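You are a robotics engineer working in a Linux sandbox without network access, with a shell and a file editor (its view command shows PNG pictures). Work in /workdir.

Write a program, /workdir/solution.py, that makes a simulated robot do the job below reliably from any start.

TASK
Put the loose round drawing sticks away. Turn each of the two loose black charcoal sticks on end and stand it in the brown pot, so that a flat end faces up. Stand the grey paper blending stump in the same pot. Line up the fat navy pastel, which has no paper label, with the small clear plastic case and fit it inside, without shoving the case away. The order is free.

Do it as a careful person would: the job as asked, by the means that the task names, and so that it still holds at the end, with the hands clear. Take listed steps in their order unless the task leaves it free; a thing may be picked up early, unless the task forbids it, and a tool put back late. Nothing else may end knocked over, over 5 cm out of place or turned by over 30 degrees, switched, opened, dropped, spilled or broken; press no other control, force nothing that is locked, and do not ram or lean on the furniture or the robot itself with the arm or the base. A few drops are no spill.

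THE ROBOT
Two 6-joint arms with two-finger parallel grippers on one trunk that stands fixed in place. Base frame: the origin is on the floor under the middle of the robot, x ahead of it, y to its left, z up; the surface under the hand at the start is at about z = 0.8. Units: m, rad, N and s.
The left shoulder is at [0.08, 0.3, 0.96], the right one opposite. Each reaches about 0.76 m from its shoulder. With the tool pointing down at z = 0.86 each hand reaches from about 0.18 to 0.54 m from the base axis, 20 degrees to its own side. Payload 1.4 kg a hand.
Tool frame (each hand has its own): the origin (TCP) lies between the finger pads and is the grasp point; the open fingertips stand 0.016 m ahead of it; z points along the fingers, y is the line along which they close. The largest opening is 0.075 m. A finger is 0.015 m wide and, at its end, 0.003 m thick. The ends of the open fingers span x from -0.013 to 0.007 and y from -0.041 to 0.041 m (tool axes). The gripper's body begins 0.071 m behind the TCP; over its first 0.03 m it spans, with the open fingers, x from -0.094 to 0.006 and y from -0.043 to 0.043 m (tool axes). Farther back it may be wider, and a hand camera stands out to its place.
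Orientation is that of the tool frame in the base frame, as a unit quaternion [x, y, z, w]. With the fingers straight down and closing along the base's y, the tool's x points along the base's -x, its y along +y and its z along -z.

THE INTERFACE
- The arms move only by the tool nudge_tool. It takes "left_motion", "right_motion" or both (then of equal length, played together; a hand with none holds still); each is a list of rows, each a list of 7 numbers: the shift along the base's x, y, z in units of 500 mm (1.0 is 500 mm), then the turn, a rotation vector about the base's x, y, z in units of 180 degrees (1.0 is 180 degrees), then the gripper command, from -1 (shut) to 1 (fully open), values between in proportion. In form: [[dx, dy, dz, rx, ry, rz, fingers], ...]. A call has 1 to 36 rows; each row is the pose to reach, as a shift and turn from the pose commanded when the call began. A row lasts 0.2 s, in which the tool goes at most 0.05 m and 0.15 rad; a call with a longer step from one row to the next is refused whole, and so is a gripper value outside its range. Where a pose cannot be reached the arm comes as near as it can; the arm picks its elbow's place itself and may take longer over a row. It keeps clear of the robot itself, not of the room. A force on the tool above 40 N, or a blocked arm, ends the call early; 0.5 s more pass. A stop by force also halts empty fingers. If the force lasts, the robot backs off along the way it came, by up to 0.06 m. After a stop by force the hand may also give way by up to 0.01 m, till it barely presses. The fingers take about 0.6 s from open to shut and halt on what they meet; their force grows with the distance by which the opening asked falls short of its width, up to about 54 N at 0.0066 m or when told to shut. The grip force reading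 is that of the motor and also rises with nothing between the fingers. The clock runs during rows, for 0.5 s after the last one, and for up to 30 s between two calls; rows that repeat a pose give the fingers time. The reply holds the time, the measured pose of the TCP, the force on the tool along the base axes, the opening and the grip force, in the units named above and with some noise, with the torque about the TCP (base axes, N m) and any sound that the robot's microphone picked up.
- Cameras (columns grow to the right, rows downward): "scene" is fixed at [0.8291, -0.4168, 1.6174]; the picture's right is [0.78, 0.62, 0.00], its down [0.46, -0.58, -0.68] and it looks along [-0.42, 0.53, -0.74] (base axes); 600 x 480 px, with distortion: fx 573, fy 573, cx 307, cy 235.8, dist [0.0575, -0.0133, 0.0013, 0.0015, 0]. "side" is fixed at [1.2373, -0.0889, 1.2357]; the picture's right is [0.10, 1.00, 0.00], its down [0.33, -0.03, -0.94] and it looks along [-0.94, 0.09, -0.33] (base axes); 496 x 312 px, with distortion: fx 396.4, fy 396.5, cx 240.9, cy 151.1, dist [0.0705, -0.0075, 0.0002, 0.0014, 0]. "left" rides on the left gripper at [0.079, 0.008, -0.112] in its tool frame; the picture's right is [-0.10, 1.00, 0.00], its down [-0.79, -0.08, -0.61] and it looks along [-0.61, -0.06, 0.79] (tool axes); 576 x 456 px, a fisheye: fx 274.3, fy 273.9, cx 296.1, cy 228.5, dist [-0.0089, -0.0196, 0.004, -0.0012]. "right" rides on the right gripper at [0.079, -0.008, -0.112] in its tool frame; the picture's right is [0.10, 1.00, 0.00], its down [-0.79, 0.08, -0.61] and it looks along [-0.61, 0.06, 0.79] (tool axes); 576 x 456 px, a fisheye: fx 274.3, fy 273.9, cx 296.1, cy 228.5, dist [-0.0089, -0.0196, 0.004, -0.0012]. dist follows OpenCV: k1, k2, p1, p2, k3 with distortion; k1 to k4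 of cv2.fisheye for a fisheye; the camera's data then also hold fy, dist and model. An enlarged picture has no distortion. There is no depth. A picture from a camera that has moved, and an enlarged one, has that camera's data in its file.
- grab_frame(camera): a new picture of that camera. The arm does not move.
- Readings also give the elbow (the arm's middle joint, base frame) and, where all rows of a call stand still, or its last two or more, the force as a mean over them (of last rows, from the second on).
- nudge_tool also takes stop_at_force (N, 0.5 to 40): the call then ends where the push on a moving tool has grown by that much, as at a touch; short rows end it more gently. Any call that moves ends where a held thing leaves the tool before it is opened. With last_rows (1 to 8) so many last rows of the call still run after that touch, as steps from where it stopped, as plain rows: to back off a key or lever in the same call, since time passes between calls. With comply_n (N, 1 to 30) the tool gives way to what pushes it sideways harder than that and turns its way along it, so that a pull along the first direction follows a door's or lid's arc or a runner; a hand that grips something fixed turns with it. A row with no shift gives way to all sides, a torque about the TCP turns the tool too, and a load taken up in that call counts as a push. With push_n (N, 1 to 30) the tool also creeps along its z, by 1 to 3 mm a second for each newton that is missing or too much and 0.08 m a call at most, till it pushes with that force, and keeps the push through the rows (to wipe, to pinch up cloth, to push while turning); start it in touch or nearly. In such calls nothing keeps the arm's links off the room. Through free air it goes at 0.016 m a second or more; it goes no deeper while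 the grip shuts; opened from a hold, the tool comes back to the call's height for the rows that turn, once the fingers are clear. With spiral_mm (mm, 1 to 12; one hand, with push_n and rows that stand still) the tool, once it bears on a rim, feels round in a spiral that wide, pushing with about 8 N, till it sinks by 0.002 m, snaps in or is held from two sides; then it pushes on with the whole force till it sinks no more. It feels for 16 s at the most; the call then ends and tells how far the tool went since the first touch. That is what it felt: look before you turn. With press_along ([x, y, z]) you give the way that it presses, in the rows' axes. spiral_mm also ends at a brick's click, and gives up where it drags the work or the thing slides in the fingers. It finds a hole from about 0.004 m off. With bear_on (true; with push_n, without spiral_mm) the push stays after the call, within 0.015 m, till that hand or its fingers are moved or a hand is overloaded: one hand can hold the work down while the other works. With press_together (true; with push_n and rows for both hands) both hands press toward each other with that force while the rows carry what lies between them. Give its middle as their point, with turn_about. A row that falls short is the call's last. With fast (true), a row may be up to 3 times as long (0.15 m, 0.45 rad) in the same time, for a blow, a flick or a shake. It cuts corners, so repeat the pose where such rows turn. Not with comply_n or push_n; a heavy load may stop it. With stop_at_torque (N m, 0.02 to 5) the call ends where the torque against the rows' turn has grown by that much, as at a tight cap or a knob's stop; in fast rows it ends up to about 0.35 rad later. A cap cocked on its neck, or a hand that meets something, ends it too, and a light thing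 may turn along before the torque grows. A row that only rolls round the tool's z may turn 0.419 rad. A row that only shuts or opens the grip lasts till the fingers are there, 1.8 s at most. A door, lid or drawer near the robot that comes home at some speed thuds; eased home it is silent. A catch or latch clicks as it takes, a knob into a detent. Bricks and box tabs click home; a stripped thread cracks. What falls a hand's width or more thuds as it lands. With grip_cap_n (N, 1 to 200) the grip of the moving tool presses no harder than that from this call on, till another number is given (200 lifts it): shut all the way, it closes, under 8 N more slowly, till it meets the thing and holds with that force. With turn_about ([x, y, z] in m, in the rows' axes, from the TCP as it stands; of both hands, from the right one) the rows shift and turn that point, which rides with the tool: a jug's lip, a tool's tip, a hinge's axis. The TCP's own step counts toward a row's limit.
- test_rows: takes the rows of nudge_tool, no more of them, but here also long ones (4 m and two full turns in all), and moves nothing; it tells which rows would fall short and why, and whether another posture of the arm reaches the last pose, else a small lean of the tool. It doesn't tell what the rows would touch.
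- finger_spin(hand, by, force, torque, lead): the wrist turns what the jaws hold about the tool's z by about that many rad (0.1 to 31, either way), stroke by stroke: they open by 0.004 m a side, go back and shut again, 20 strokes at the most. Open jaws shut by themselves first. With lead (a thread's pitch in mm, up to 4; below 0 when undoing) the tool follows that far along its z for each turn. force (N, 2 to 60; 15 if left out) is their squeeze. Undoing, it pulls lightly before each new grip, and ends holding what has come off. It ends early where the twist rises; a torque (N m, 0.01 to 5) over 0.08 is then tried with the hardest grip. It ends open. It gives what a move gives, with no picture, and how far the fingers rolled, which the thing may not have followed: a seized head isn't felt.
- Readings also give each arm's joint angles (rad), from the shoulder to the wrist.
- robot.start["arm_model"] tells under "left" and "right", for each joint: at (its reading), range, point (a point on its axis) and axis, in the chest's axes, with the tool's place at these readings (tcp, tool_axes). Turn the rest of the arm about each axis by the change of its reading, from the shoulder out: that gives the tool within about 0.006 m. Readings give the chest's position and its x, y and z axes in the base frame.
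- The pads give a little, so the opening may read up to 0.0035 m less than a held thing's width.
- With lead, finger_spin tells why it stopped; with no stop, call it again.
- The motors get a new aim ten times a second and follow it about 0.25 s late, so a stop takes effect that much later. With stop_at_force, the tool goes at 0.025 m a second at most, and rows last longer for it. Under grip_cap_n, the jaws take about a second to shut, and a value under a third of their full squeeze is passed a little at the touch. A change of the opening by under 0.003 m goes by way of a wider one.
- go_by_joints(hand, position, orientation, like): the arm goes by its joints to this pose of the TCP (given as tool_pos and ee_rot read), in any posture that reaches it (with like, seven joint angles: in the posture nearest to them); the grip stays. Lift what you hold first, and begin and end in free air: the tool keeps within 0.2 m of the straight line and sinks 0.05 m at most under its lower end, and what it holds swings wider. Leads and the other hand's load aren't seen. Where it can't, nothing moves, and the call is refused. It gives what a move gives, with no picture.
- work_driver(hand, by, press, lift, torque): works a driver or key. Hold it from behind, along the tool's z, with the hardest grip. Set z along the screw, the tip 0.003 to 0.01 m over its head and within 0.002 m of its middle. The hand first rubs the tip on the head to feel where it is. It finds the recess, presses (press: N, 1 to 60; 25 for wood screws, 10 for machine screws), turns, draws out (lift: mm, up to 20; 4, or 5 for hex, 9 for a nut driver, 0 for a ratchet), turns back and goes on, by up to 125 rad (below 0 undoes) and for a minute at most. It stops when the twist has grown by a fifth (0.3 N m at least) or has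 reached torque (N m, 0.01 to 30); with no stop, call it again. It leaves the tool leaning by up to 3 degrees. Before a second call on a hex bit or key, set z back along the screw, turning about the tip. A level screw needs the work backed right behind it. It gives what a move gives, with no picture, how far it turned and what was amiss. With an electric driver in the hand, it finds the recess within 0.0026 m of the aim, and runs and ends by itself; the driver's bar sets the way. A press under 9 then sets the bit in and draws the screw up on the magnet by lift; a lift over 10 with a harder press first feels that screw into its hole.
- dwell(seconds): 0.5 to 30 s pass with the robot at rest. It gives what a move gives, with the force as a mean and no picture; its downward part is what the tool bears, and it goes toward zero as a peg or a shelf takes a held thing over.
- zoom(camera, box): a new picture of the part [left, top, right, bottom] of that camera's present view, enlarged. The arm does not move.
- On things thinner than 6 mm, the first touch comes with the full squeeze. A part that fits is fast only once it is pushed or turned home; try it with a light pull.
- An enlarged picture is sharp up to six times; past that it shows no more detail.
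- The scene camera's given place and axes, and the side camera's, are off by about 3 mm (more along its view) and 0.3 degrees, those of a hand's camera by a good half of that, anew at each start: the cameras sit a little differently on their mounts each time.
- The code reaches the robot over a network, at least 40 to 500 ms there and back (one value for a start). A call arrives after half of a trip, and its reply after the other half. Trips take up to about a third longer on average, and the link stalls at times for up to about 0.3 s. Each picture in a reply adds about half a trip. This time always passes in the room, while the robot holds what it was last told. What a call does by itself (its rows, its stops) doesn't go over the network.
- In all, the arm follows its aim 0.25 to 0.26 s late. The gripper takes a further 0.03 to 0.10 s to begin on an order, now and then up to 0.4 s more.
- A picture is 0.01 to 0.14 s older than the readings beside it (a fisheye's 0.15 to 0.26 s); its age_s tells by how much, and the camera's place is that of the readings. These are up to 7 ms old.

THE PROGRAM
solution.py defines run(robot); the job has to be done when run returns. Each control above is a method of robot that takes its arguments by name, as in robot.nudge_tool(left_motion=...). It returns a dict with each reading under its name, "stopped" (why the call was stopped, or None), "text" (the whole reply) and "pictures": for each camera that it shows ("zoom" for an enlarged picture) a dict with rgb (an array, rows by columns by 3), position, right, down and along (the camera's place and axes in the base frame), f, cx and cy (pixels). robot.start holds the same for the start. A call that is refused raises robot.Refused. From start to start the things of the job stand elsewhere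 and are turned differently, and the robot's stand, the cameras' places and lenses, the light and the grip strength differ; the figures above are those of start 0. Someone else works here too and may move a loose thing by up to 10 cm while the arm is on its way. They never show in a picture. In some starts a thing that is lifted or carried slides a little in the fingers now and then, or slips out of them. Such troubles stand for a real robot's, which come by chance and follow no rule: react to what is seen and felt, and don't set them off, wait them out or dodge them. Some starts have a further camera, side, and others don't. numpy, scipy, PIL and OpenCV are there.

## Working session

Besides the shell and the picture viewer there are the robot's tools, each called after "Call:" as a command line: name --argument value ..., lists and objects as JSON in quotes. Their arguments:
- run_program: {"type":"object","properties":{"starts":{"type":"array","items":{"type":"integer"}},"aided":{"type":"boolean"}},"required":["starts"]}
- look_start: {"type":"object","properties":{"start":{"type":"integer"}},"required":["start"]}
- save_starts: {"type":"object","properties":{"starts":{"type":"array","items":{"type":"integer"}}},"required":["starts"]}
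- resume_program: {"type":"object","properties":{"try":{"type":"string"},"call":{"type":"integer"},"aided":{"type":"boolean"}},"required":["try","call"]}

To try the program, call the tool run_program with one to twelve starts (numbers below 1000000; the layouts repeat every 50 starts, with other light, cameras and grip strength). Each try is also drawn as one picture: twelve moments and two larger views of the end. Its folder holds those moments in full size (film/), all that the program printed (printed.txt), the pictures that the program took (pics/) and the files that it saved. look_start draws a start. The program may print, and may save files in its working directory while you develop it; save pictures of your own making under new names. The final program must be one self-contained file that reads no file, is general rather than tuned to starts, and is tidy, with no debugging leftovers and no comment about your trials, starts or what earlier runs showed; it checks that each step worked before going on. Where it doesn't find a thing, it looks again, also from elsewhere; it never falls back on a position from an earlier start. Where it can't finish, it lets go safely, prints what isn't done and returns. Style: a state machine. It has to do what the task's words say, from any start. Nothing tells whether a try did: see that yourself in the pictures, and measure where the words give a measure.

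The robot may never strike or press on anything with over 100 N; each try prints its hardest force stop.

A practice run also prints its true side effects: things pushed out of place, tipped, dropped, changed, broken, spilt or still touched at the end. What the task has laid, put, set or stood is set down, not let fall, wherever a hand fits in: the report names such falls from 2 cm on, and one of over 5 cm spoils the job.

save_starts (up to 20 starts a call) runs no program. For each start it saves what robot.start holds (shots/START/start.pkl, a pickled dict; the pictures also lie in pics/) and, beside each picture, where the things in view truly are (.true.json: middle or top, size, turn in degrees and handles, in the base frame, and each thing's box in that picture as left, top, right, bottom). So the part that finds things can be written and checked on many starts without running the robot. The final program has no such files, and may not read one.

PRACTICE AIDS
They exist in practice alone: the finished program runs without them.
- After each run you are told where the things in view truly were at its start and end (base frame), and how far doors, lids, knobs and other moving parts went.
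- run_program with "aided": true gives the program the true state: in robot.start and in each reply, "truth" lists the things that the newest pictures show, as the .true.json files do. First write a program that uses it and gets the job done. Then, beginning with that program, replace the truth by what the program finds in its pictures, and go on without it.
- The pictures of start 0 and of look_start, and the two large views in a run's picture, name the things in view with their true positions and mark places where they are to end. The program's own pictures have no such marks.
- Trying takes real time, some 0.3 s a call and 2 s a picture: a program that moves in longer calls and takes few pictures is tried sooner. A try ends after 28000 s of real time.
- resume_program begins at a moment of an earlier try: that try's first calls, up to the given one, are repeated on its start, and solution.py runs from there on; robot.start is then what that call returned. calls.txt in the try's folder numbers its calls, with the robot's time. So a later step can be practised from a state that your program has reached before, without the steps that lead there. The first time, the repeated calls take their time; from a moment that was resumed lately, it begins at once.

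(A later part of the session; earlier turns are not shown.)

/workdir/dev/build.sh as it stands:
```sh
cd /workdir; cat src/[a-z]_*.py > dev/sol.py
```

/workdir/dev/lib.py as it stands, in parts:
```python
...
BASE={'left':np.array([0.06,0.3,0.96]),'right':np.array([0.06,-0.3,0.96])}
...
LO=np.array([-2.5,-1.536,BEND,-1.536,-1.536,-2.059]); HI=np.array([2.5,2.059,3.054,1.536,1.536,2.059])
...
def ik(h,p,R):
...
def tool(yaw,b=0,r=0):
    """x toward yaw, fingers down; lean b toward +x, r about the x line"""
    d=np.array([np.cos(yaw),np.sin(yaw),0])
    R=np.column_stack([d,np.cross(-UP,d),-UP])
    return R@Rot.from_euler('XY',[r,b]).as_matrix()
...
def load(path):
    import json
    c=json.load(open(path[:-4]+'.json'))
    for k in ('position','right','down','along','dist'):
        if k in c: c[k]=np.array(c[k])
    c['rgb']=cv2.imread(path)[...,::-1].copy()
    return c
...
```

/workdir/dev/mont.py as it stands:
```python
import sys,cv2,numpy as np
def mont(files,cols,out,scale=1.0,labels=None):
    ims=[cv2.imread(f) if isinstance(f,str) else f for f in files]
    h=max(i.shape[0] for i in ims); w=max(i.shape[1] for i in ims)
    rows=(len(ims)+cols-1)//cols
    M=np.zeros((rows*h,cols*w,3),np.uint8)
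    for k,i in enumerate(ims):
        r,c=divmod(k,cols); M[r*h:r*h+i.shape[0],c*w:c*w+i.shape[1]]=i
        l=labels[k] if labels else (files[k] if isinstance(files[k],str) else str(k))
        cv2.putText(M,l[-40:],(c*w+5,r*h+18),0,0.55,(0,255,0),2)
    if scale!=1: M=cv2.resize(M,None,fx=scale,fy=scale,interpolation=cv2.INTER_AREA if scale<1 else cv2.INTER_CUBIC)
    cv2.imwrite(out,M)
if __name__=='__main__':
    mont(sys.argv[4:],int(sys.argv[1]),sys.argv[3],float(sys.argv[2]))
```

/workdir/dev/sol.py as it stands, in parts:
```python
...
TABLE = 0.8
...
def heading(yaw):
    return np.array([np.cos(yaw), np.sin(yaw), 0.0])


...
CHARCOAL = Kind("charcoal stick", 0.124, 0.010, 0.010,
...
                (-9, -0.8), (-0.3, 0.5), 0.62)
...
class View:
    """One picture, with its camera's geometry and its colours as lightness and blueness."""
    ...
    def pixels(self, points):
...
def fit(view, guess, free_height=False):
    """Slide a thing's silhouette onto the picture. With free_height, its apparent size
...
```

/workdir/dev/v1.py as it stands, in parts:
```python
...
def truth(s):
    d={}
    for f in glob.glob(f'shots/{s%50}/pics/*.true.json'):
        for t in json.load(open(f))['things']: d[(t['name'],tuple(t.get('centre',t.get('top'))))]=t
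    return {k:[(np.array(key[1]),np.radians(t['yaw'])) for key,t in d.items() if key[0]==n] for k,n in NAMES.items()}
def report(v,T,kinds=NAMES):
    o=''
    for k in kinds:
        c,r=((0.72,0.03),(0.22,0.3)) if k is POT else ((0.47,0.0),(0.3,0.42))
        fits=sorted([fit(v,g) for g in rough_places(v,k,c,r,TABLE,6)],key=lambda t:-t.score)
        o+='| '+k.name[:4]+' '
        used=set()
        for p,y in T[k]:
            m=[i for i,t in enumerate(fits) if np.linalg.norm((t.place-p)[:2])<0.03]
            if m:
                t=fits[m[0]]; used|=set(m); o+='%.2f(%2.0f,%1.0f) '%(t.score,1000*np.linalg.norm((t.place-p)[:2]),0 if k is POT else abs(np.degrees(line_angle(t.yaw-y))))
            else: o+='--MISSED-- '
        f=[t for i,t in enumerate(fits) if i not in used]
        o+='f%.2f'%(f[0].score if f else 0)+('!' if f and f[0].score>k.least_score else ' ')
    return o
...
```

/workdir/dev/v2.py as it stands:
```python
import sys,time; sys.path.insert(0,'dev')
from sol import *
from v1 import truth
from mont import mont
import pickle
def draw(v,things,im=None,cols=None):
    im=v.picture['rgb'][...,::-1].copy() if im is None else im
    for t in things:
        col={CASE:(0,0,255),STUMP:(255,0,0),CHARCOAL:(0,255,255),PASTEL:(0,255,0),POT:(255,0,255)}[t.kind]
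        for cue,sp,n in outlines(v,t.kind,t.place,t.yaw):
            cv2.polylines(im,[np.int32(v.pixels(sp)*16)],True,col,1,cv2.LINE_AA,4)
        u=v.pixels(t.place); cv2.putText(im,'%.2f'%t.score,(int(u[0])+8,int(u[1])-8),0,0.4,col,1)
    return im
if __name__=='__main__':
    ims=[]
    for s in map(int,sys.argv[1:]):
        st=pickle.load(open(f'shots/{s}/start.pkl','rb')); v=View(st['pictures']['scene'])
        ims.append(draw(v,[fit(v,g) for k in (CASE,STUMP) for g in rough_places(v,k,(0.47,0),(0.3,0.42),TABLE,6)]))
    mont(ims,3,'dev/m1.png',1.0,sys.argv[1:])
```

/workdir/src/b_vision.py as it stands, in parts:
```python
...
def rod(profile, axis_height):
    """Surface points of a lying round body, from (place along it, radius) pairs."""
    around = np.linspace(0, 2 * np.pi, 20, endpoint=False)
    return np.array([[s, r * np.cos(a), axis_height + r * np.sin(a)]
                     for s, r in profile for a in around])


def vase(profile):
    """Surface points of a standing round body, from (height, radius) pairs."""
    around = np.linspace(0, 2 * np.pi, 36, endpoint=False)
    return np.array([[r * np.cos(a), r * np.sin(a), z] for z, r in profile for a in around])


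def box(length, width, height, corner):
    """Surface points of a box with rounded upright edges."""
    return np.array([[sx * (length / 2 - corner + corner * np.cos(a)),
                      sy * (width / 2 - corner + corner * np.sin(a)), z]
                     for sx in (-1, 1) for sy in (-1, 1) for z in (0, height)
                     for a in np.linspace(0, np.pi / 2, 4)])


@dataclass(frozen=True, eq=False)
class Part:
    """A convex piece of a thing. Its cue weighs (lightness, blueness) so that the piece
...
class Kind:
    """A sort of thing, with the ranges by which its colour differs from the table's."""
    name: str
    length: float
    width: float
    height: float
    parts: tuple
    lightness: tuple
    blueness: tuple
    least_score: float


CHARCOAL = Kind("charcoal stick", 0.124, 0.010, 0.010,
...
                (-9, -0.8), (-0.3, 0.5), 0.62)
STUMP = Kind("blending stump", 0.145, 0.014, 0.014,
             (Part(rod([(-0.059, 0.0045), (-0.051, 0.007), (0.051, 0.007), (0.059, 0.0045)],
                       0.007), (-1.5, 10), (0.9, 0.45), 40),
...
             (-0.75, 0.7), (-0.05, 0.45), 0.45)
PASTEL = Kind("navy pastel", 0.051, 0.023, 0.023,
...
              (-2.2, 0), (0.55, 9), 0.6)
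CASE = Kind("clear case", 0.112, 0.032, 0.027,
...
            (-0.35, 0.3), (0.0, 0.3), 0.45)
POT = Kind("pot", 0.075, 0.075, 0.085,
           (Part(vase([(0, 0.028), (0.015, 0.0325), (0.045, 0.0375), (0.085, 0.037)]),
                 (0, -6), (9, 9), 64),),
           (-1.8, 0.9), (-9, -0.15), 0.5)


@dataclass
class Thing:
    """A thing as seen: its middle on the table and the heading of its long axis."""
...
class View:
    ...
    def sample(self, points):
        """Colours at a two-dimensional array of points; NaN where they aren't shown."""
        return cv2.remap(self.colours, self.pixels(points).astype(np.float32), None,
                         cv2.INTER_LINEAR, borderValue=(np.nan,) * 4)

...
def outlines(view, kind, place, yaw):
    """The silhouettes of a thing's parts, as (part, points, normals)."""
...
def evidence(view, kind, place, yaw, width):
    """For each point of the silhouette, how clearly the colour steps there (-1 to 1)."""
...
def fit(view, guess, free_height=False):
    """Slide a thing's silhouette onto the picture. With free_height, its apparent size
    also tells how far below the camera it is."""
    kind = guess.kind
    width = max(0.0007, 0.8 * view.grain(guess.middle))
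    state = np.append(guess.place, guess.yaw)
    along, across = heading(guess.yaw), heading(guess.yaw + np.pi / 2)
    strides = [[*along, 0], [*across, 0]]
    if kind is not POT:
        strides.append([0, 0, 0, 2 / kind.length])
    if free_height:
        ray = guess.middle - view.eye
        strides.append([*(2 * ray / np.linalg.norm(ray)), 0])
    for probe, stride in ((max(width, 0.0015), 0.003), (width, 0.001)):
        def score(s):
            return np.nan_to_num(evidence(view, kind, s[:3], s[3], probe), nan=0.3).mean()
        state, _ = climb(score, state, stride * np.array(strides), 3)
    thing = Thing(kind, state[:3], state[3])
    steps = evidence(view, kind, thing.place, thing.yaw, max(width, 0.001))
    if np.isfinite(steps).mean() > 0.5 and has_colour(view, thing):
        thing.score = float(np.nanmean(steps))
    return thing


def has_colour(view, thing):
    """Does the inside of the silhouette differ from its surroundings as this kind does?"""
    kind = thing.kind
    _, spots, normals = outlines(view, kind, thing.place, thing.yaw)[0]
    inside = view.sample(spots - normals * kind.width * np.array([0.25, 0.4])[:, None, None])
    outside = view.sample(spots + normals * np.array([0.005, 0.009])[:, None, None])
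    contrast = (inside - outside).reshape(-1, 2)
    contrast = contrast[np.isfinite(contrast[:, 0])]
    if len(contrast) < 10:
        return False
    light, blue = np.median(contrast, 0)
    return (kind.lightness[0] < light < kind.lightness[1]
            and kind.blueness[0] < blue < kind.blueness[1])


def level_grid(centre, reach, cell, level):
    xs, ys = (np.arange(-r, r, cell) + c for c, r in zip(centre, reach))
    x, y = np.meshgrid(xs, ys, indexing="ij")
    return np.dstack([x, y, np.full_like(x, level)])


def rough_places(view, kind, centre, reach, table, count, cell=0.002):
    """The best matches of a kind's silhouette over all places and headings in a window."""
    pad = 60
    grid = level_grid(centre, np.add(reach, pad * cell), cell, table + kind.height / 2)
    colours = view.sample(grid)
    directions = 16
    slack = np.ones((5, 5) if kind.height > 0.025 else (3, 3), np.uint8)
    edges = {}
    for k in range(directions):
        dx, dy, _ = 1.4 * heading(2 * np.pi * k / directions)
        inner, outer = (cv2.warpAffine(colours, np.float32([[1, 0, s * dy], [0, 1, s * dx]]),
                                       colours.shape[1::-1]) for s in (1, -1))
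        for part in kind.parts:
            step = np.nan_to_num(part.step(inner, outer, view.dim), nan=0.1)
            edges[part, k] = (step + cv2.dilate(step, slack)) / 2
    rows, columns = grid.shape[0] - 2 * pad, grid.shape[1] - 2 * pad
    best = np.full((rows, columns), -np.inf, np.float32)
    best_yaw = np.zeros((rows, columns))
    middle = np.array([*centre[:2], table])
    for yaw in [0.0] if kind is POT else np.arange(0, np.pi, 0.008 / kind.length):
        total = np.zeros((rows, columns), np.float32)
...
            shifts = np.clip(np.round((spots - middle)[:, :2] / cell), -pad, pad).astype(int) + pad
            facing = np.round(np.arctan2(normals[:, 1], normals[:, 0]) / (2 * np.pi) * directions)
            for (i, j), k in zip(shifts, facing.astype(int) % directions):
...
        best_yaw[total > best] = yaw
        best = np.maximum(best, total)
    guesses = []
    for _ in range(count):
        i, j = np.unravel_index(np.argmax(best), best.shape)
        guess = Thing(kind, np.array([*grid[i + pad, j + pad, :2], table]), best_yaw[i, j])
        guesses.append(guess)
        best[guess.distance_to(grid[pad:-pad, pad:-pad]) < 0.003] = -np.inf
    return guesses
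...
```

View /workdir/dev/m1.png

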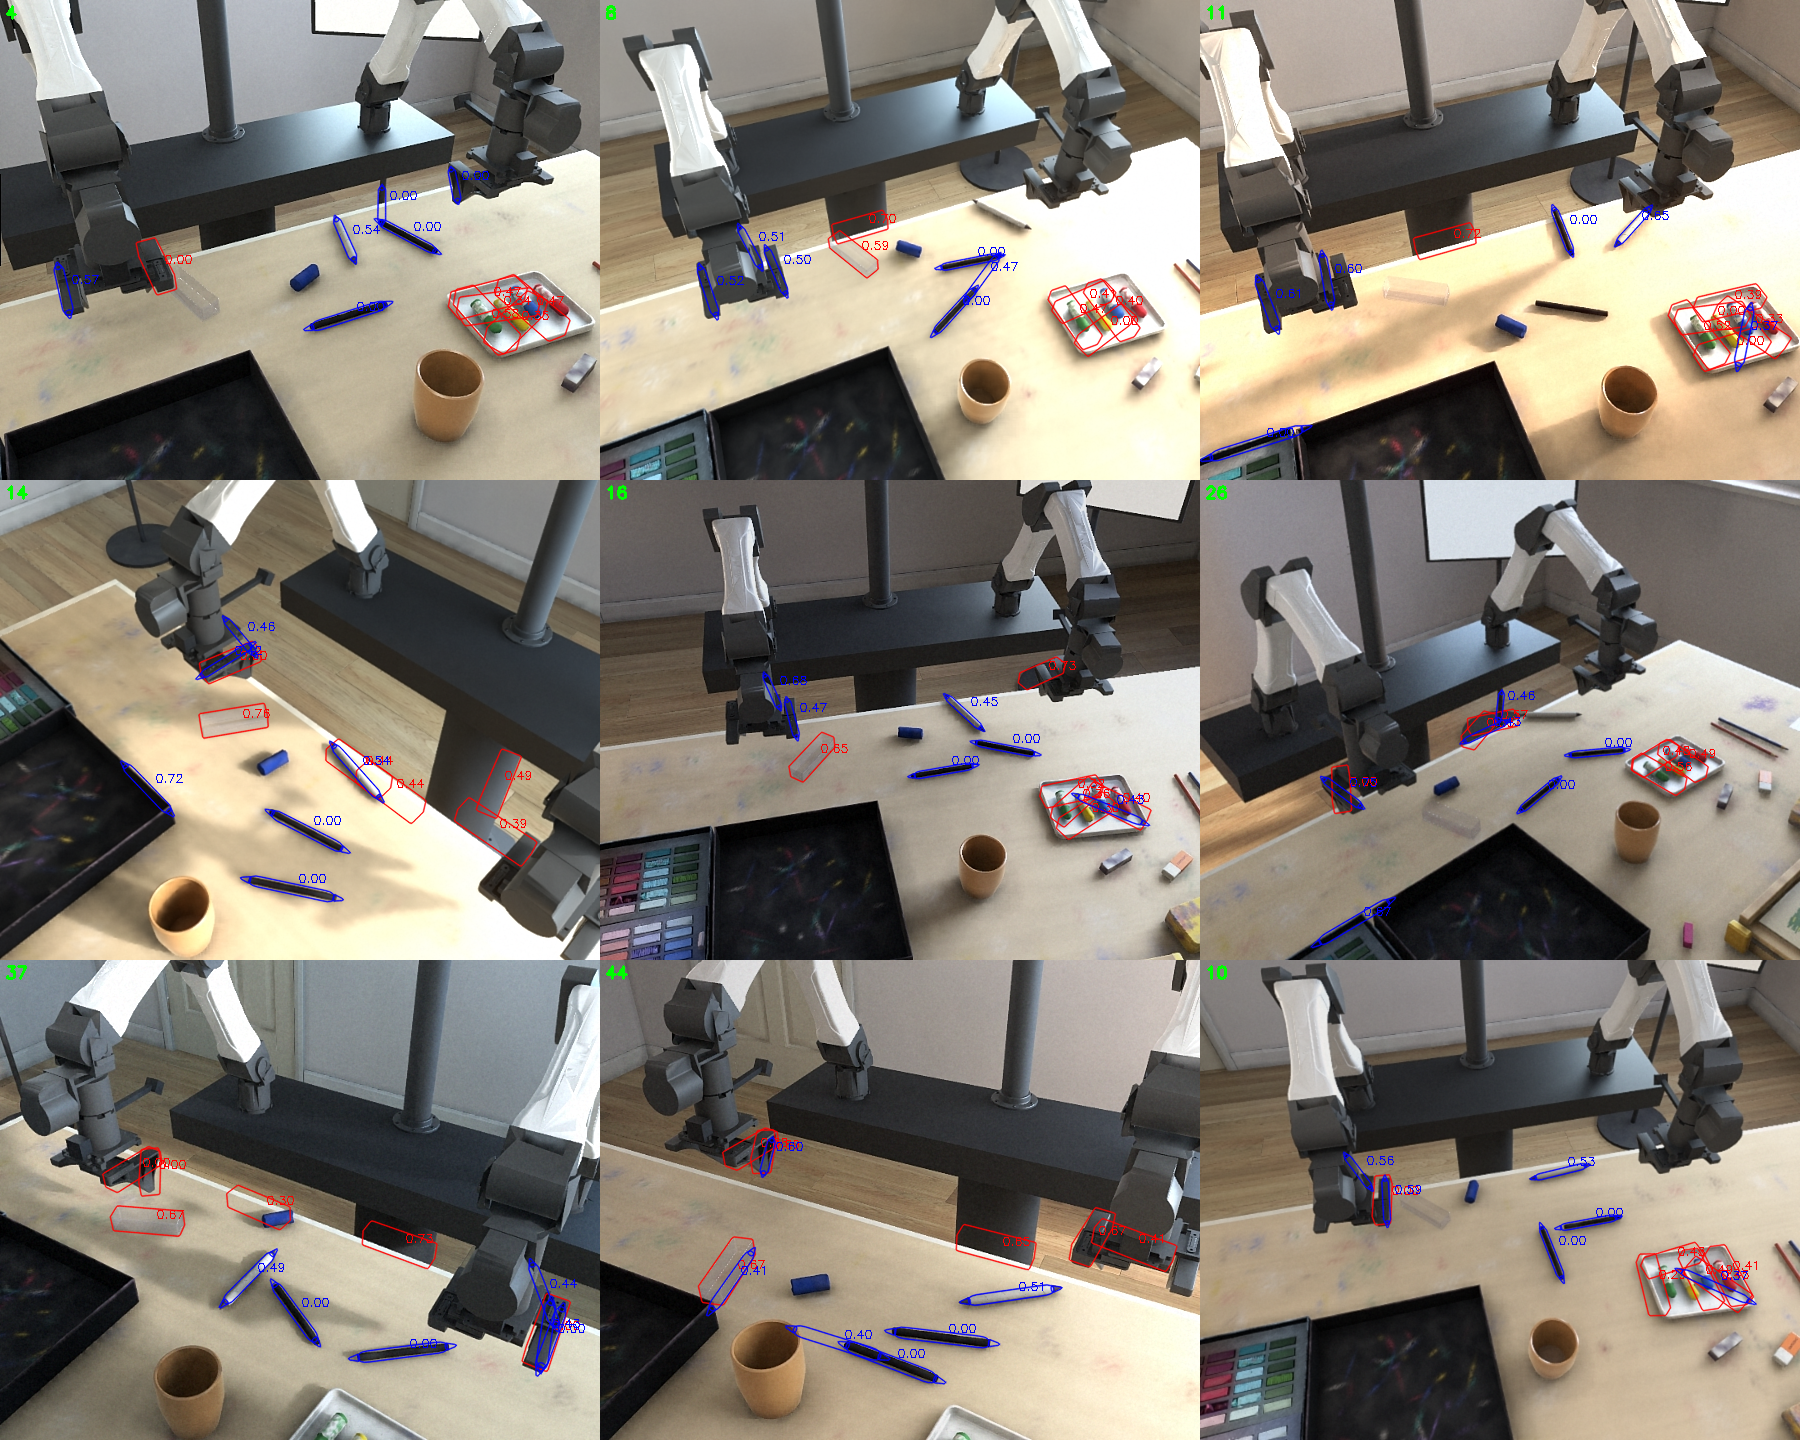

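```bash
cd /workdir && python3 - <<'E'
s=open('src/b_vision.py').read()
a=s.index('CHARCOAL = Kind'); b=s.index('@dataclass\nclass Thing')
s=s[:a]+'''CHARCOAL = Kind("charcoal stick", 0.124, 0.010, 0.010,
                (Part(rod([(-0.062, 0.005), (0.062, 0.005)], 0.005), (-1.8, 0), (9, 0.6), 64),),
                (-9, -0.6), (-0.4, 0.7), 0.5)
STUMP = Kind("blending stump", 0.145, 0.014, 0.014,
             (Part(rod([(-0.059, 0.0045), (-0.051, 0.007), (0.051, 0.007), (0.059, 0.0045)],
                       0.007), (-1.5, 10), (1.1, 0.45), 40),
              Part(rod([(-0.0725, 0.001), (-0.059, 0.0045)], 0.007), (-2.5, 0), (9, 0.45), 12),
              Part(rod([(0.0725, 0.001), (0.059, 0.0045)], 0.007), (-2.5, 0), (9, 0.45), 12)),
             (-1.05, 0.7), (-0.15, 0.45), 0.38)
PASTEL = Kind("navy pastel", 0.051, 0.023, 0.023,
              (Part(rod([(-0.0252, 0.011), (0.0252, 0.011)], 0.0115), (0, 2.2), (9, 9), 48),),
              (-2.6, 0), (0.45, 9), 0.45)
CASE = Kind("clear case", 0.112, 0.032, 0.027,
            (Part(box(0.112, 0.032, 0.027, 0.003), (-1, 20), (0.45, 0.3), 96),),
            (-0.4, 0.35), (-0.04, 0.3), 0.4)
POT = Kind("pot", 0.075, 0.075, 0.085,
           (Part(vase([(0, 0.028), (0.015, 0.0325), (0.045, 0.0375), (0.085, 0.037)]),
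                 (-1, -6), (9, 9), 64),
            Part(vase([(0.085, 0.033)]), (-2, 0), (9, 9), 32)),
           (-3, 0.9), (-9, 0.05), 0.4)


'''+s[b:]
s=s.replace('''    least_score: float
''','''    least_score: float

    def suits(self, contrast):
        light, blue = np.moveaxis(contrast, -1, 0)
        return ((self.lightness[0] < light) & (light < self.lightness[1])
                & (self.blueness[0] < blue) & (blue < self.blueness[1]))
''')
a=s.index('    thing = Thing(kind, state[:3], state[3])'); b=s.index('def level_grid')
s=s[:a]+'''    thing = Thing(kind, state[:3], state[3])
    thing.score = sureness(view, thing, max(width, 0.001))
    return thing


def interior(spots, normals, kind):
    return spots - normals * kind.width * np.array([0.25, 0.4])[:, None, None]


def sureness(view, thing, width):
    """How well the picture bears a thing out: by both sides of its edge, and by its colour."""
    kind = thing.kind
    _, spots, normals = outlines(view, kind, thing.place, thing.yaw)[0]
    inside = view.sample(interior(spots, normals, kind))
    around = view.sample(spots + normals * np.array([0.005, 0.009])[:, None, None])
    inside, around = inside[np.isfinite(inside[..., 0])], around[around[..., 0] > view.dim]
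    if min(len(inside), len(around)) < 0.7 * len(spots):
        return 0.0
    steps = np.nan_to_num(evidence(view, kind, thing.place, thing.yaw, width), nan=0.3)
    facing = normals @ heading(thing.yaw + np.pi / 2)
    weaker = min(steps[:len(spots)][side * facing > 0.5].mean() for side in (-1, 1))
    colour = kind.suits(inside - np.median(around, 0)).mean()
    return float(min(steps.mean(), weaker + 0.25) * colour)


'''+s[b:]
s=s.replace('''    rows, columns = grid.shape[0] - 2 * pad, grid.shape[1] - 2 * pad
''','''    unlike = np.float32(~kind.suits(colours - local_median(colours, int(0.06 / cell)))
                        & np.isfinite(colours[..., 0]))
    rows, columns = grid.shape[0] - 2 * pad, grid.shape[1] - 2 * pad
''')
s=s.replace('''        for part, spots, normals in outlines(view, kind, middle, yaw):
            shifts = np.clip(np.round((spots - middle)[:, :2] / cell), -pad, pad).astype(int) + pad
            facing = np.round(np.arctan2(normals[:, 1], normals[:, 0]) / (2 * np.pi) * directions)
            for (i, j), k in zip(shifts, facing.astype(int) % directions):
                total += edges[part, k][i:i + rows, j:j + columns]
''','''        silhouettes = outlines(view, kind, middle, yaw)
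        for part, spots, normals in silhouettes:
            facing = np.round(np.arctan2(normals[:, 1], normals[:, 0]) / (2 * np.pi) * directions)
            for spot, k in zip(spots, facing.astype(int) % directions):
                total += shifted(edges[part, k], spot)
        for spot in interior(*silhouettes[0][1:], kind)[1]:
            total -= shifted(unlike, spot)
''')
s=s.replace('''    for yaw in [0.0] if kind is POT''','''
    def shifted(layer, spot):
        i, j = (pad + min(max(round(d / cell), -pad), pad) for d in (spot - middle)[:2].tolist())
        return layer[i:i + rows, j:j + columns]

    for yaw in [0.0] if kind is POT''')
s=s.replace('''def rough_places(''','''def local_median(colours, radius):
    """The prevailing colour round each cell of a grid."""
    usual = np.nanmedian(colours, (0, 1)) if np.isfinite(colours).any() else np.zeros(2)
    levels = np.uint8(np.clip(np.nan_to_num(colours - usual) * 60 + 128, 0, 255))
    medians = [cv2.medianBlur(layer, 2 * radius + 1) for layer in cv2.split(levels)]
    return usual + (np.dstack(medians) - 128.0) / 60


def table_edge(view):
    """The x of the table's near edge, where most of a line along y turns darker."""
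    grid = level_grid((0.3, 0), (0.17, 0.4), 0.002, TABLE)
    light = view.sample(grid)[..., 0]
    change = light[4:] - light[:-4]
    shares = (change > 0.12).sum(1) / np.maximum(np.isfinite(change).sum(1), 50)
    return grid[np.flatnonzero(shares > 0.5).max(initial=0), 0, 0]


def rough_places(''')
open('src/b_vision.py','w').write(s)
s=open('dev/v1.py').read()
s=s.replace("    o=''\n","    e=table_edge(v); o='%.3f '%e\n").replace("((0.47,0.0),(0.3,0.42))","(((e+0.76)/2,0.0),((0.76-e)/2,0.42))")
open('dev/v1.py','w').write(s)
E
sh dev/build.sh; (python3 dev/v1.py 0 25 > dev/o1.txt &  python3 dev/v1.py 25 50 > dev/o2.txt; wait); cat dev/o1.txt dev/o2.txt | sed -E 's/\([ 0-9]+,[0-9]+\)//g'
```

```text
 0 0.254 | char 0.89 0.91 f0.59!| blen 0.62 f0.48!| navy 0.66 f0.00 | clea 0.53 f0.29 | pot 0.77 f0.16  3.3
 1 0.348 | char 0.89 0.86 f0.55!| blen 0.60 f0.55!| navy 0.64 f0.11 | clea 0.76 f0.25 | pot 0.39 f0.16  2.4
 2 0.296 | char 0.90 0.87 f0.55!| blen 0.58 f0.44!| navy 0.79 f0.00 | clea 0.61 f0.40 | pot 0.61 f0.25  3.6
 3 0.166 | char 0.84 0.79 f0.57!| blen 0.51 f0.49!| navy 0.70 f0.14 | clea 0.72 f0.46!| pot 0.39 f0.18  4.4
 4 0.250 | char 0.90 0.84 f0.58!| blen 0.53 f0.44!| navy 0.74 f0.17 | clea 0.41 f0.43!| pot 0.68 f0.17  3.7
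 5 0.190 | char 0.88 0.86 f0.50!| blen 0.51 f0.37 | navy 0.78 f0.30 | clea 0.67 f0.35 | pot 0.36 f0.37  3.1
 6 0.302 | char 0.87 0.85 f0.46 | blen 0.61 f0.38 | navy 0.76 f0.00 | clea 0.79 f0.39 | pot 0.50 f0.15  2.4
 7 0.298 | char 0.91 0.86 f0.63!| blen 0.63 f0.48!| navy 0.80 f0.00 | clea 0.74 f0.33 | pot 0.44 f0.17  2.3
 8 0.300 | char 0.85 0.87 f0.55!| blen 0.42 f0.51!| navy 0.68 f0.00 | clea 0.46 f0.37 | pot 0.55 f0.17  2.3
 9 0.250 | char 0.91 0.83 f0.58!| blen 0.44 f0.39!| navy 0.78 f0.00 | clea 0.57 f0.30 | pot 0.66 f0.22  2.5
10 0.296 | char 0.87 0.86 f0.56!| blen 0.53 f0.51!| navy 0.72 f0.17 | clea 0.54 f0.47!| pot 0.48 f0.10  2.2
11 0.304 | char 0.85 0.79 f0.57!| blen 0.47 f0.44!| navy 0.69 f0.00 | clea 0.30 f0.31 | pot 0.59 f0.19  2.2
12 0.304 | char 0.82 0.76 f0.55!| blen 0.52 f0.31 | navy 0.73 f0.00 | clea 0.55 f0.26 | pot 0.72 f0.22  2.3
13 0.248 | char 0.92 0.92 f0.55!| blen 0.49 f0.45!| navy 0.80 f0.00 | clea 0.64 f0.37 | pot 0.70 f0.25  2.5
14 0.352 | char 0.83 0.82 f0.55!| blen 0.54 f0.40!| navy 0.73 f0.00 | clea 0.76 f0.30 | pot 0.36 f0.24  2.3
15 0.248 | char 0.91 0.92 f0.68!| blen 0.64 f0.48!| navy 0.74 f0.00 | clea 0.60 f0.38 | pot 0.64 f0.34  2.4
16 0.296 | char 0.93 0.87 f0.61!| blen 0.36 f0.41!| navy 0.65 f0.16 | clea 0.65 f0.29 | pot 0.65 f0.26  2.3
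17 0.238 | char 0.85 0.84 f0.55!| blen 0.50 f0.43!| navy 0.69 f0.00 | clea 0.56 f0.48!| pot 0.64 f0.31  2.4
18 0.304 | char 0.91 0.90 f0.58!| blen 0.43 f0.44!| navy 0.75 f0.00 | clea 0.66 f0.40!| pot 0.68 f0.23  2.2
19 0.356 | char 0.92 0.84 f0.56!| blen 0.53 f0.46!| navy 0.70 f0.00 | clea 0.73 f0.28 | pot 0.65 f0.21  2.2
20 0.294 | char 0.93 0.94 f0.55!| blen 0.50 f0.50!| navy 0.82 f0.00 | clea 0.66 f0.47!| pot 0.50 f0.12  2.4
21 0.344 | char 0.89 0.92 f0.55!| blen 0.44 f0.41!| navy 0.80 f0.00 | clea 0.73 f0.38 | pot 0.50 f0.17  2.3
22 0.238 | char 0.85 0.84 f0.56!| blen 0.53 f0.29 | navy 0.70 f0.00 | clea 0.56 f0.40!| pot 0.79 f0.23  2.5
23 0.300 | char 0.82 0.81 f0.56!| blen 0.36 f0.39!| navy 0.63 f0.00 | clea 0.73 f0.29 | pot 0.76 f0.18  2.5
24 0.302 | char 0.86 0.88 f0.58!| blen 0.51 f0.37 | navy 0.74 f0.00 | clea 0.61 f0.33 | pot 0.73 f0.17  2.3
25 0.246 | char 0.83 0.80 f0.61!| blen 0.58 f0.40!| navy 0.70 f0.00 | clea 0.67 f0.28 | pot 0.51 f0.29  2.9
26 0.300 | char 0.84 0.79 f0.55!| blen --MISSED-- f0.44!| navy 0.60 f0.00 | clea 0.50 f0.30 | pot 0.78 f0.24  3.5
27 0.294 | char 0.92 0.90 f0.60!| blen 0.62 f0.44!| navy 0.79 f0.00 | clea 0.66 f0.37 | pot 0.65 f0.15  2.8
28 0.254 | char 0.80 0.79 f0.64!| blen 0.52 f0.40!| navy 0.68 f0.00 | clea 0.58 f0.34 | pot 0.35 f0.20  3.0
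29 0.302 | char 0.83 0.78 f0.58!| blen 0.54 f0.37 | navy 0.50 f0.00 | clea 0.43 f0.35 | pot 0.71 f0.25  2.6
30 0.348 | char 0.91 0.91 f0.55!| blen 0.66 f0.38 | navy 0.80 f0.00 | clea 0.70 f0.28 | pot 0.40 f0.26  2.5
31 0.302 | char 0.83 0.79 f0.79!| blen 0.52 f0.43!| navy 0.77 f0.16 | clea 0.67 f0.29 | pot 0.66 f0.15  2.5
32 0.296 | char 0.86 0.85 f0.58!| blen 0.65 f0.43!| navy 0.78 f0.00 | clea 0.67 f0.36 | pot 0.30 f0.21  2.4
33 0.304 | char 0.86 0.84 f0.61!| blen 0.50 f0.47!| navy 0.76 f0.07 | clea 0.61 f0.29 | pot 0.52 f0.24  2.4
34 0.296 | char 0.88 0.88 f0.55!| blen 0.52 f0.46!| navy 0.73 f0.00 | clea 0.66 f0.28 | pot 0.48 f0.19  2.3
35 0.304 | char 0.92 0.91 f0.46 | blen 0.62 f0.41!| navy 0.65 f0.16 | clea 0.65 f0.30 | pot 0.63 f0.17  2.3
36 0.252 | char 0.86 0.78 f0.58!| blen 0.54 f0.34 | navy 0.67 f0.00 | clea 0.60 f0.28 | pot 0.65 f0.23  2.4
37 0.250 | char 0.85 0.82 f0.57!| blen 0.37 f0.40!| navy 0.75 f0.00 | clea 0.65 f0.32 | pot 0.61 f0.23  2.3
38 0.356 | char 0.86 0.84 f0.49 | blen 0.50 f0.36 | navy 0.70 f0.00 | clea 0.65 f0.27 | pot 0.51 f0.14  2.1
39 0.244 | char 0.91 0.90 f0.59!| blen 0.55 f0.36 | navy 0.73 f0.00 | clea 0.62 f0.32 | pot 0.75 f0.29  2.5
40 0.302 | char 0.91 0.81 f0.38 | blen --MISSED-- f0.48!| navy 0.82 f0.14 | clea 0.77 f0.46!| pot 0.11 f0.23  2.6
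41 0.244 | char 0.89 0.88 f0.55!| blen 0.53 f0.46!| navy 0.75 f0.00 | clea 0.56 f0.29 | pot 0.48 f0.16  2.4
42 0.254 | char 0.83 0.87 f0.59!| blen 0.53 f0.47!| navy 0.62 f0.00 | clea 0.61 f0.30 | pot 0.62 f0.16  2.4
43 0.300 | char 0.85 0.89 f0.55!| blen 0.64 f0.46!| navy 0.67 f0.14 | clea 0.57 f0.34 | pot 0.45 f0.21  2.3
44 0.346 | char 0.92 0.92 f0.55!| blen 0.50 f0.37 | navy 0.81 f0.00 | clea 0.63 f0.29 | pot 0.59 f0.20  2.2
45 0.296 | char 0.88 0.85 f0.58!| blen 0.61 f0.48!| navy 0.72 f0.00 | clea 0.57 f0.26 | pot 0.73 f0.18  2.4
46 0.304 | char 0.82 0.76 f0.47 | blen 0.58 f0.46!| navy 0.67 f0.15 | clea 0.63 f0.40 | pot 0.30 f0.24  2.5
47 0.244 | char 0.89 0.81 f0.55!| blen 0.53 f0.45!| navy 0.71 f0.00 | clea 0.64 f0.26 | pot 0.53 f0.19  2.6
48 0.346 | char 0.90 0.91 f0.57!| blen 0.54 f0.44!| navy 0.79 f0.00 | clea 0.63 f0.31 | pot 0.53 f0.21  2.3
49 0.300 | char 0.85 0.83 f0.58!| blen 0.47 f0.47!| navy 0.71 f0.00 | clea 0.50 f0.29 | pot 0.71 f0.18  2.4
```

```bash
cd /workdir && cat > dev/v3.py <<'E'
import sys,time; sys.path.insert(0,'dev')
from sol import *
import sol
from v1 import truth
from v2 import draw
from mont import mont
import pickle
k=getattr(sol,sys.argv[1]); ims=[];L=[]
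def crop(v,t,w=70):
    u,q=np.int32(v.pixels(t.middle)); im=cv2.copyMakeBorder(v.picture['rgb'][...,::-1],300,300,300,300,0)
    a=im[q+300-w:q+300+w,u+300-w:u+300+w]; a=cv2.resize(a,None,fx=140/w,fy=140/w,interpolation=cv2.INTER_CUBIC)
    for cue,sp,n in outlines(v,t.kind,t.place,t.yaw):
        for p in (v.pixels(sp)-[u-w,q-w]+0.5)*140/w-0.5: cv2.circle(a,np.int32(p),0,(0,0,255),-1)
    return a
for s in map(int,sys.argv[2:]):
    st=pickle.load(open(f'shots/{s}/start.pkl','rb')); v=View(st['pictures']['scene']); e=table_edge(v)
    c,r=((0.72,0.03),(0.22,0.3)) if k is POT else (((e+0.76)/2,0.0),((0.76-e)/2,0.42))
    fits=sorted([fit(v,g) for g in rough_places(v,k,c,r,TABLE,6)],key=lambda t:-t.score)
    for t in fits[:2 if k is not POT else 1]: ims.append(crop(v,t)); L.append('%d %.2f'%(s,t.score))
mont(ims,6,'dev/m1.png',1.0,L)
E
python3 dev/v3.py STUMP 0 1 3 8 16 20 23 26 37 49 10 18; cp dev/m1.png dev/m2.png; python3 dev/v3.py POT 1 3 5 14 28 32 40 46 30 0 22 7
```

```text
(no output)
```

View /workdir/dev/m2.png

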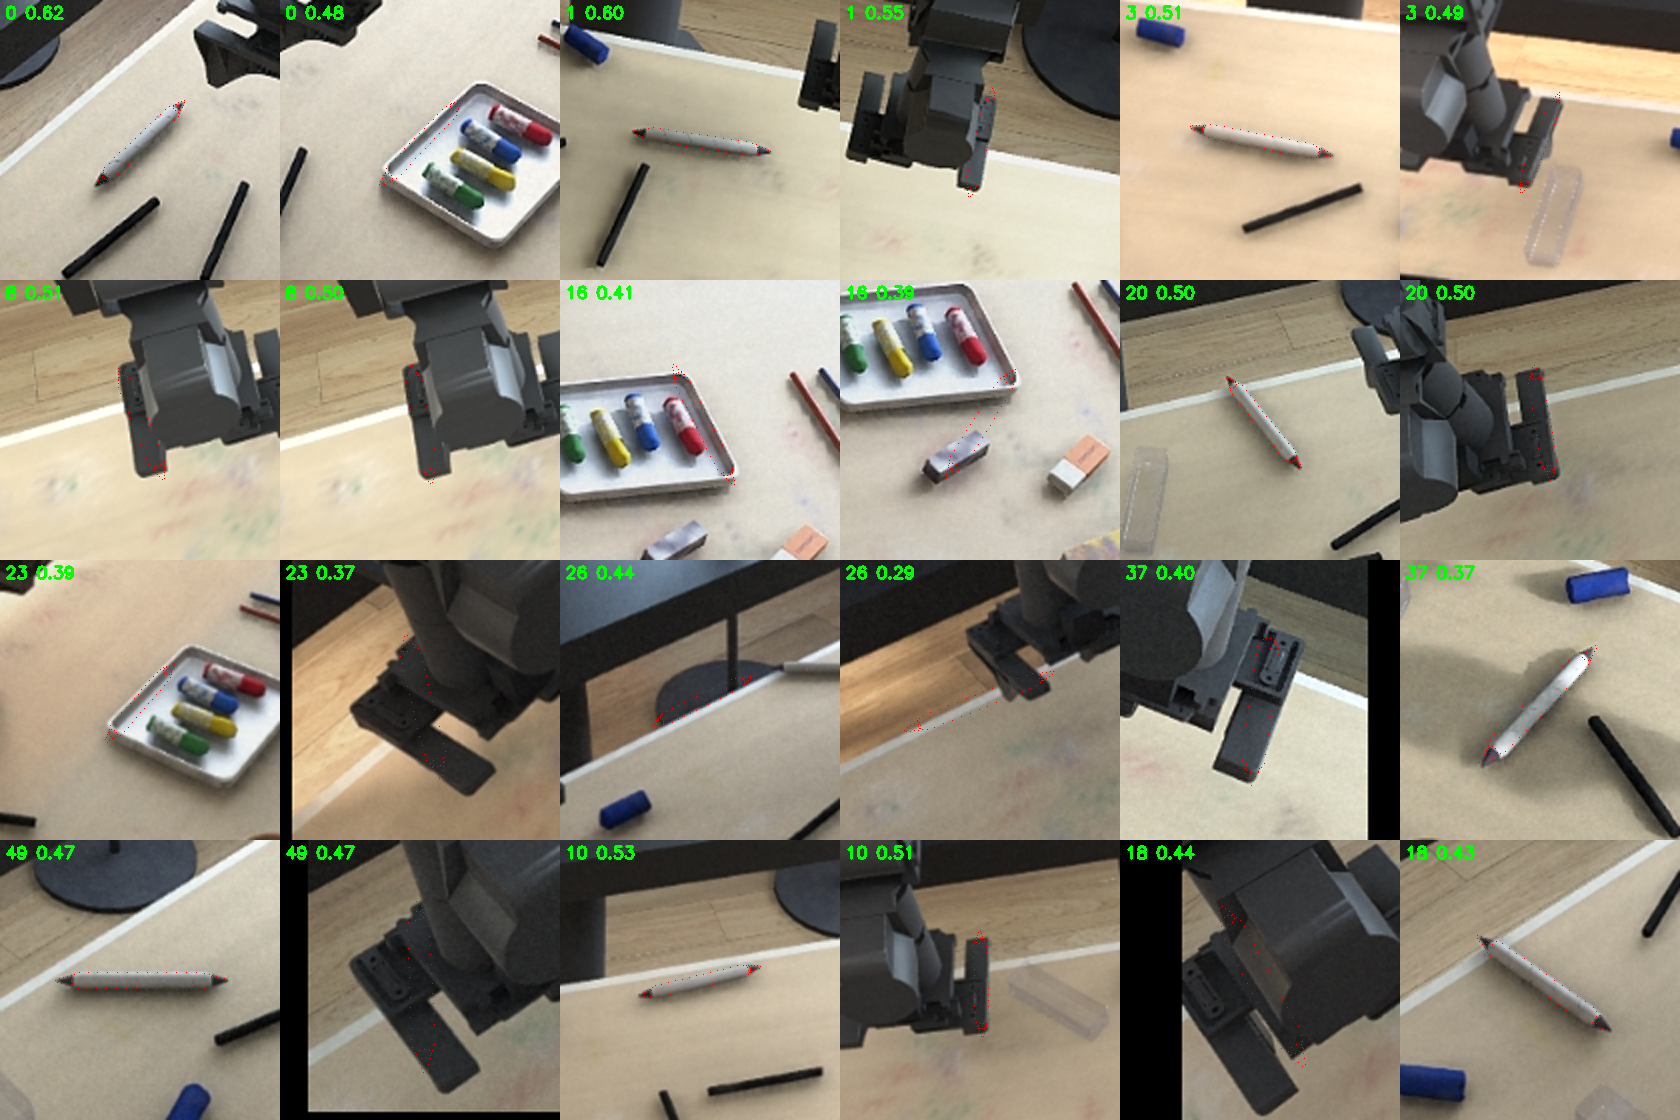

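View /workdir/dev/m1.png

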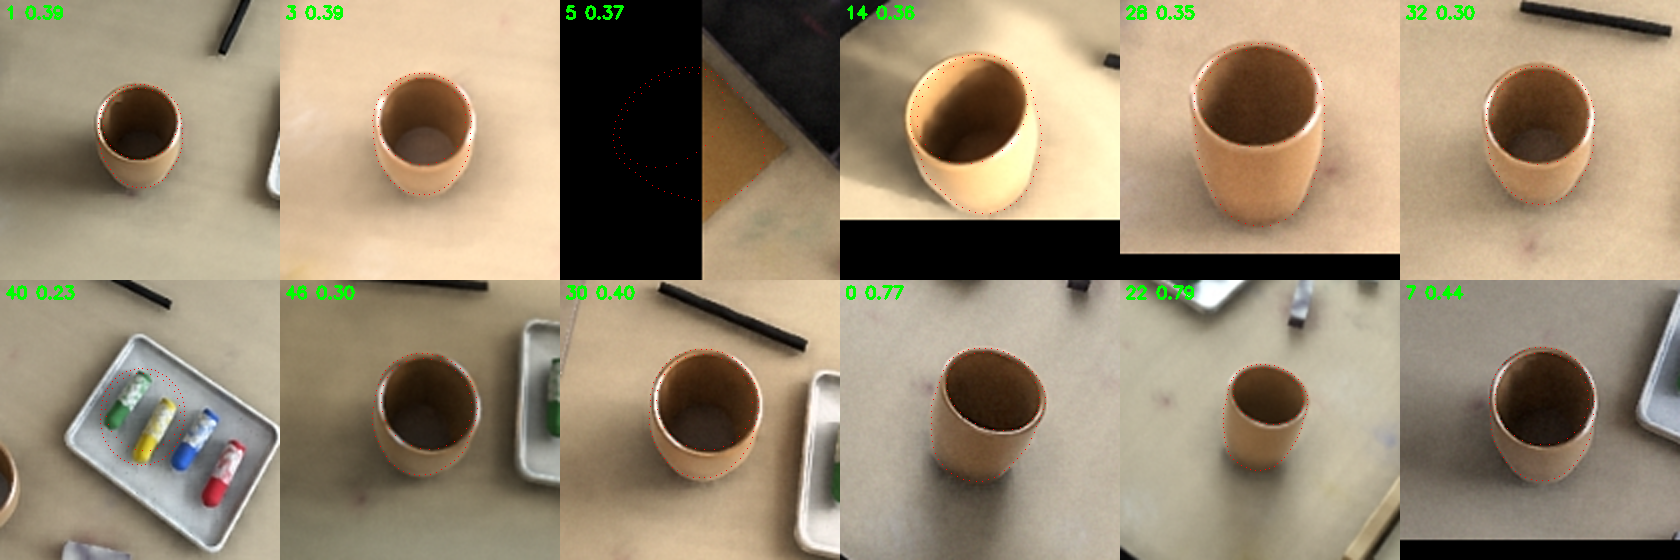

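```bash
cd /workdir && python3 - <<'E'
import sys; sys.path.insert(0,'dev')
import pickle,numpy as np,glob,json
from v1 import truth,CASE,PASTEL,POT,CHARCOAL,STUMP
from lib import *
ch=[];sz={}
for s in range(50):
    st=pickle.load(open(f'shots/{s}/start.pkl','rb'))
    ch.append(list(st['chest position'])+list(st['arm_model']['left']['joints'][0]['point']) if 'joints' in st['arm_model']['left'] else st['chest position'])
    for f in glob.glob(f'shots/{s}/pics/*.true.json'):
        for t in json.load(open(f))['things']:
            if 'size' in t: sz.setdefault(t['name'],set()).add(tuple(t['size']))
print(np.min(ch,0),np.max(ch,0)); print({k:v for k,v in sz.items() if k in('charcoal stick','fat pastel','paper blending stump','clear pastel case','brush water pot')})
print(list(st.keys()))
o=[]
for s in range(50):
    T=truth(s); row=[]
    for k in (PASTEL,CASE):
        p,y=T[k][0]; best={}
        for h in BASE:
          for e in (0,np.pi):
            for b in range(-30,6,5):
              for r in range(-18,19,3):
                R=tool(y+np.pi/2+e,np.radians(b),np.radians(r)); ok=True
                for z in (0.828,0.875):
                    q,sp=ik(h,np.array([p[0],p[1],z]),R); ok=ok and sp>0.004 and (q>LO+0.02).all() and (q<HI-0.03).all()
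                if ok: best[h]=min(best.get(h,(999,)),(abs(r)*3+abs(b+10),b,r))
        row.append({h[0]:v[1:] for h,v in best.items()})
    if any(r.get('r',(0,9))[1]!=0 for r in row): print(s,row)
E
```

```text
[-2.000e-04 -2.000e-04  9.597e-01] [3.000e-04 2.000e-04 9.602e-01]
{'charcoal stick': {(0.124, 0.01, 0.01)}, 'brush water pot': {(0.076, 0.074, 0.085)}, 'paper blending stump': {(0.145, 0.014, 0.014)}, 'fat pastel': {(0.051, 0.023, 0.023)}, 'clear pastel case': {(0.112, 0.032, 0.027)}}
['stopped', 'text', 'time', 'left_tool_pos', 'left_ee_rot', 'left_ft_force', 'left_torque', 'left_finger_gap', 'left_grasp_force', 'left_joint angles', 'left_elbow', 'right_tool_pos', 'right_ee_rot', 'right_ft_force', 'right_torque', 'right_finger_gap', 'right_grasp_force', 'right_joint angles', 'right_elbow', 'chest position', 'chest axes', 'pictures', 'arm_model']
0 [{'l': (-10, 0), 'r': (-10, 6)}, {'l': (-30, -6), 'r': (-10, 0)}]
11 [{'l': (-25, 0), 'r': (-10, -9)}, {'l': (-25, 0), 'r': (-10, 0)}]
18 [{'l': (-10, 0), 'r': (-10, 0)}, {'l': (-30, 0), 'r': (-25, 9)}]
30 [{'l': (-25, 0), 'r': (-10, 0)}, {'l': (0, 18)}]
45 [{'l': (-10, -18), 'r': (-10, 0)}, {'l': (-30, -9), 'r': (-30, 6)}]
48 [{'l': (-10, 0), 'r': (-10, -3)}, {'l': (-30, 0), 'r': (-10, 0)}]
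```

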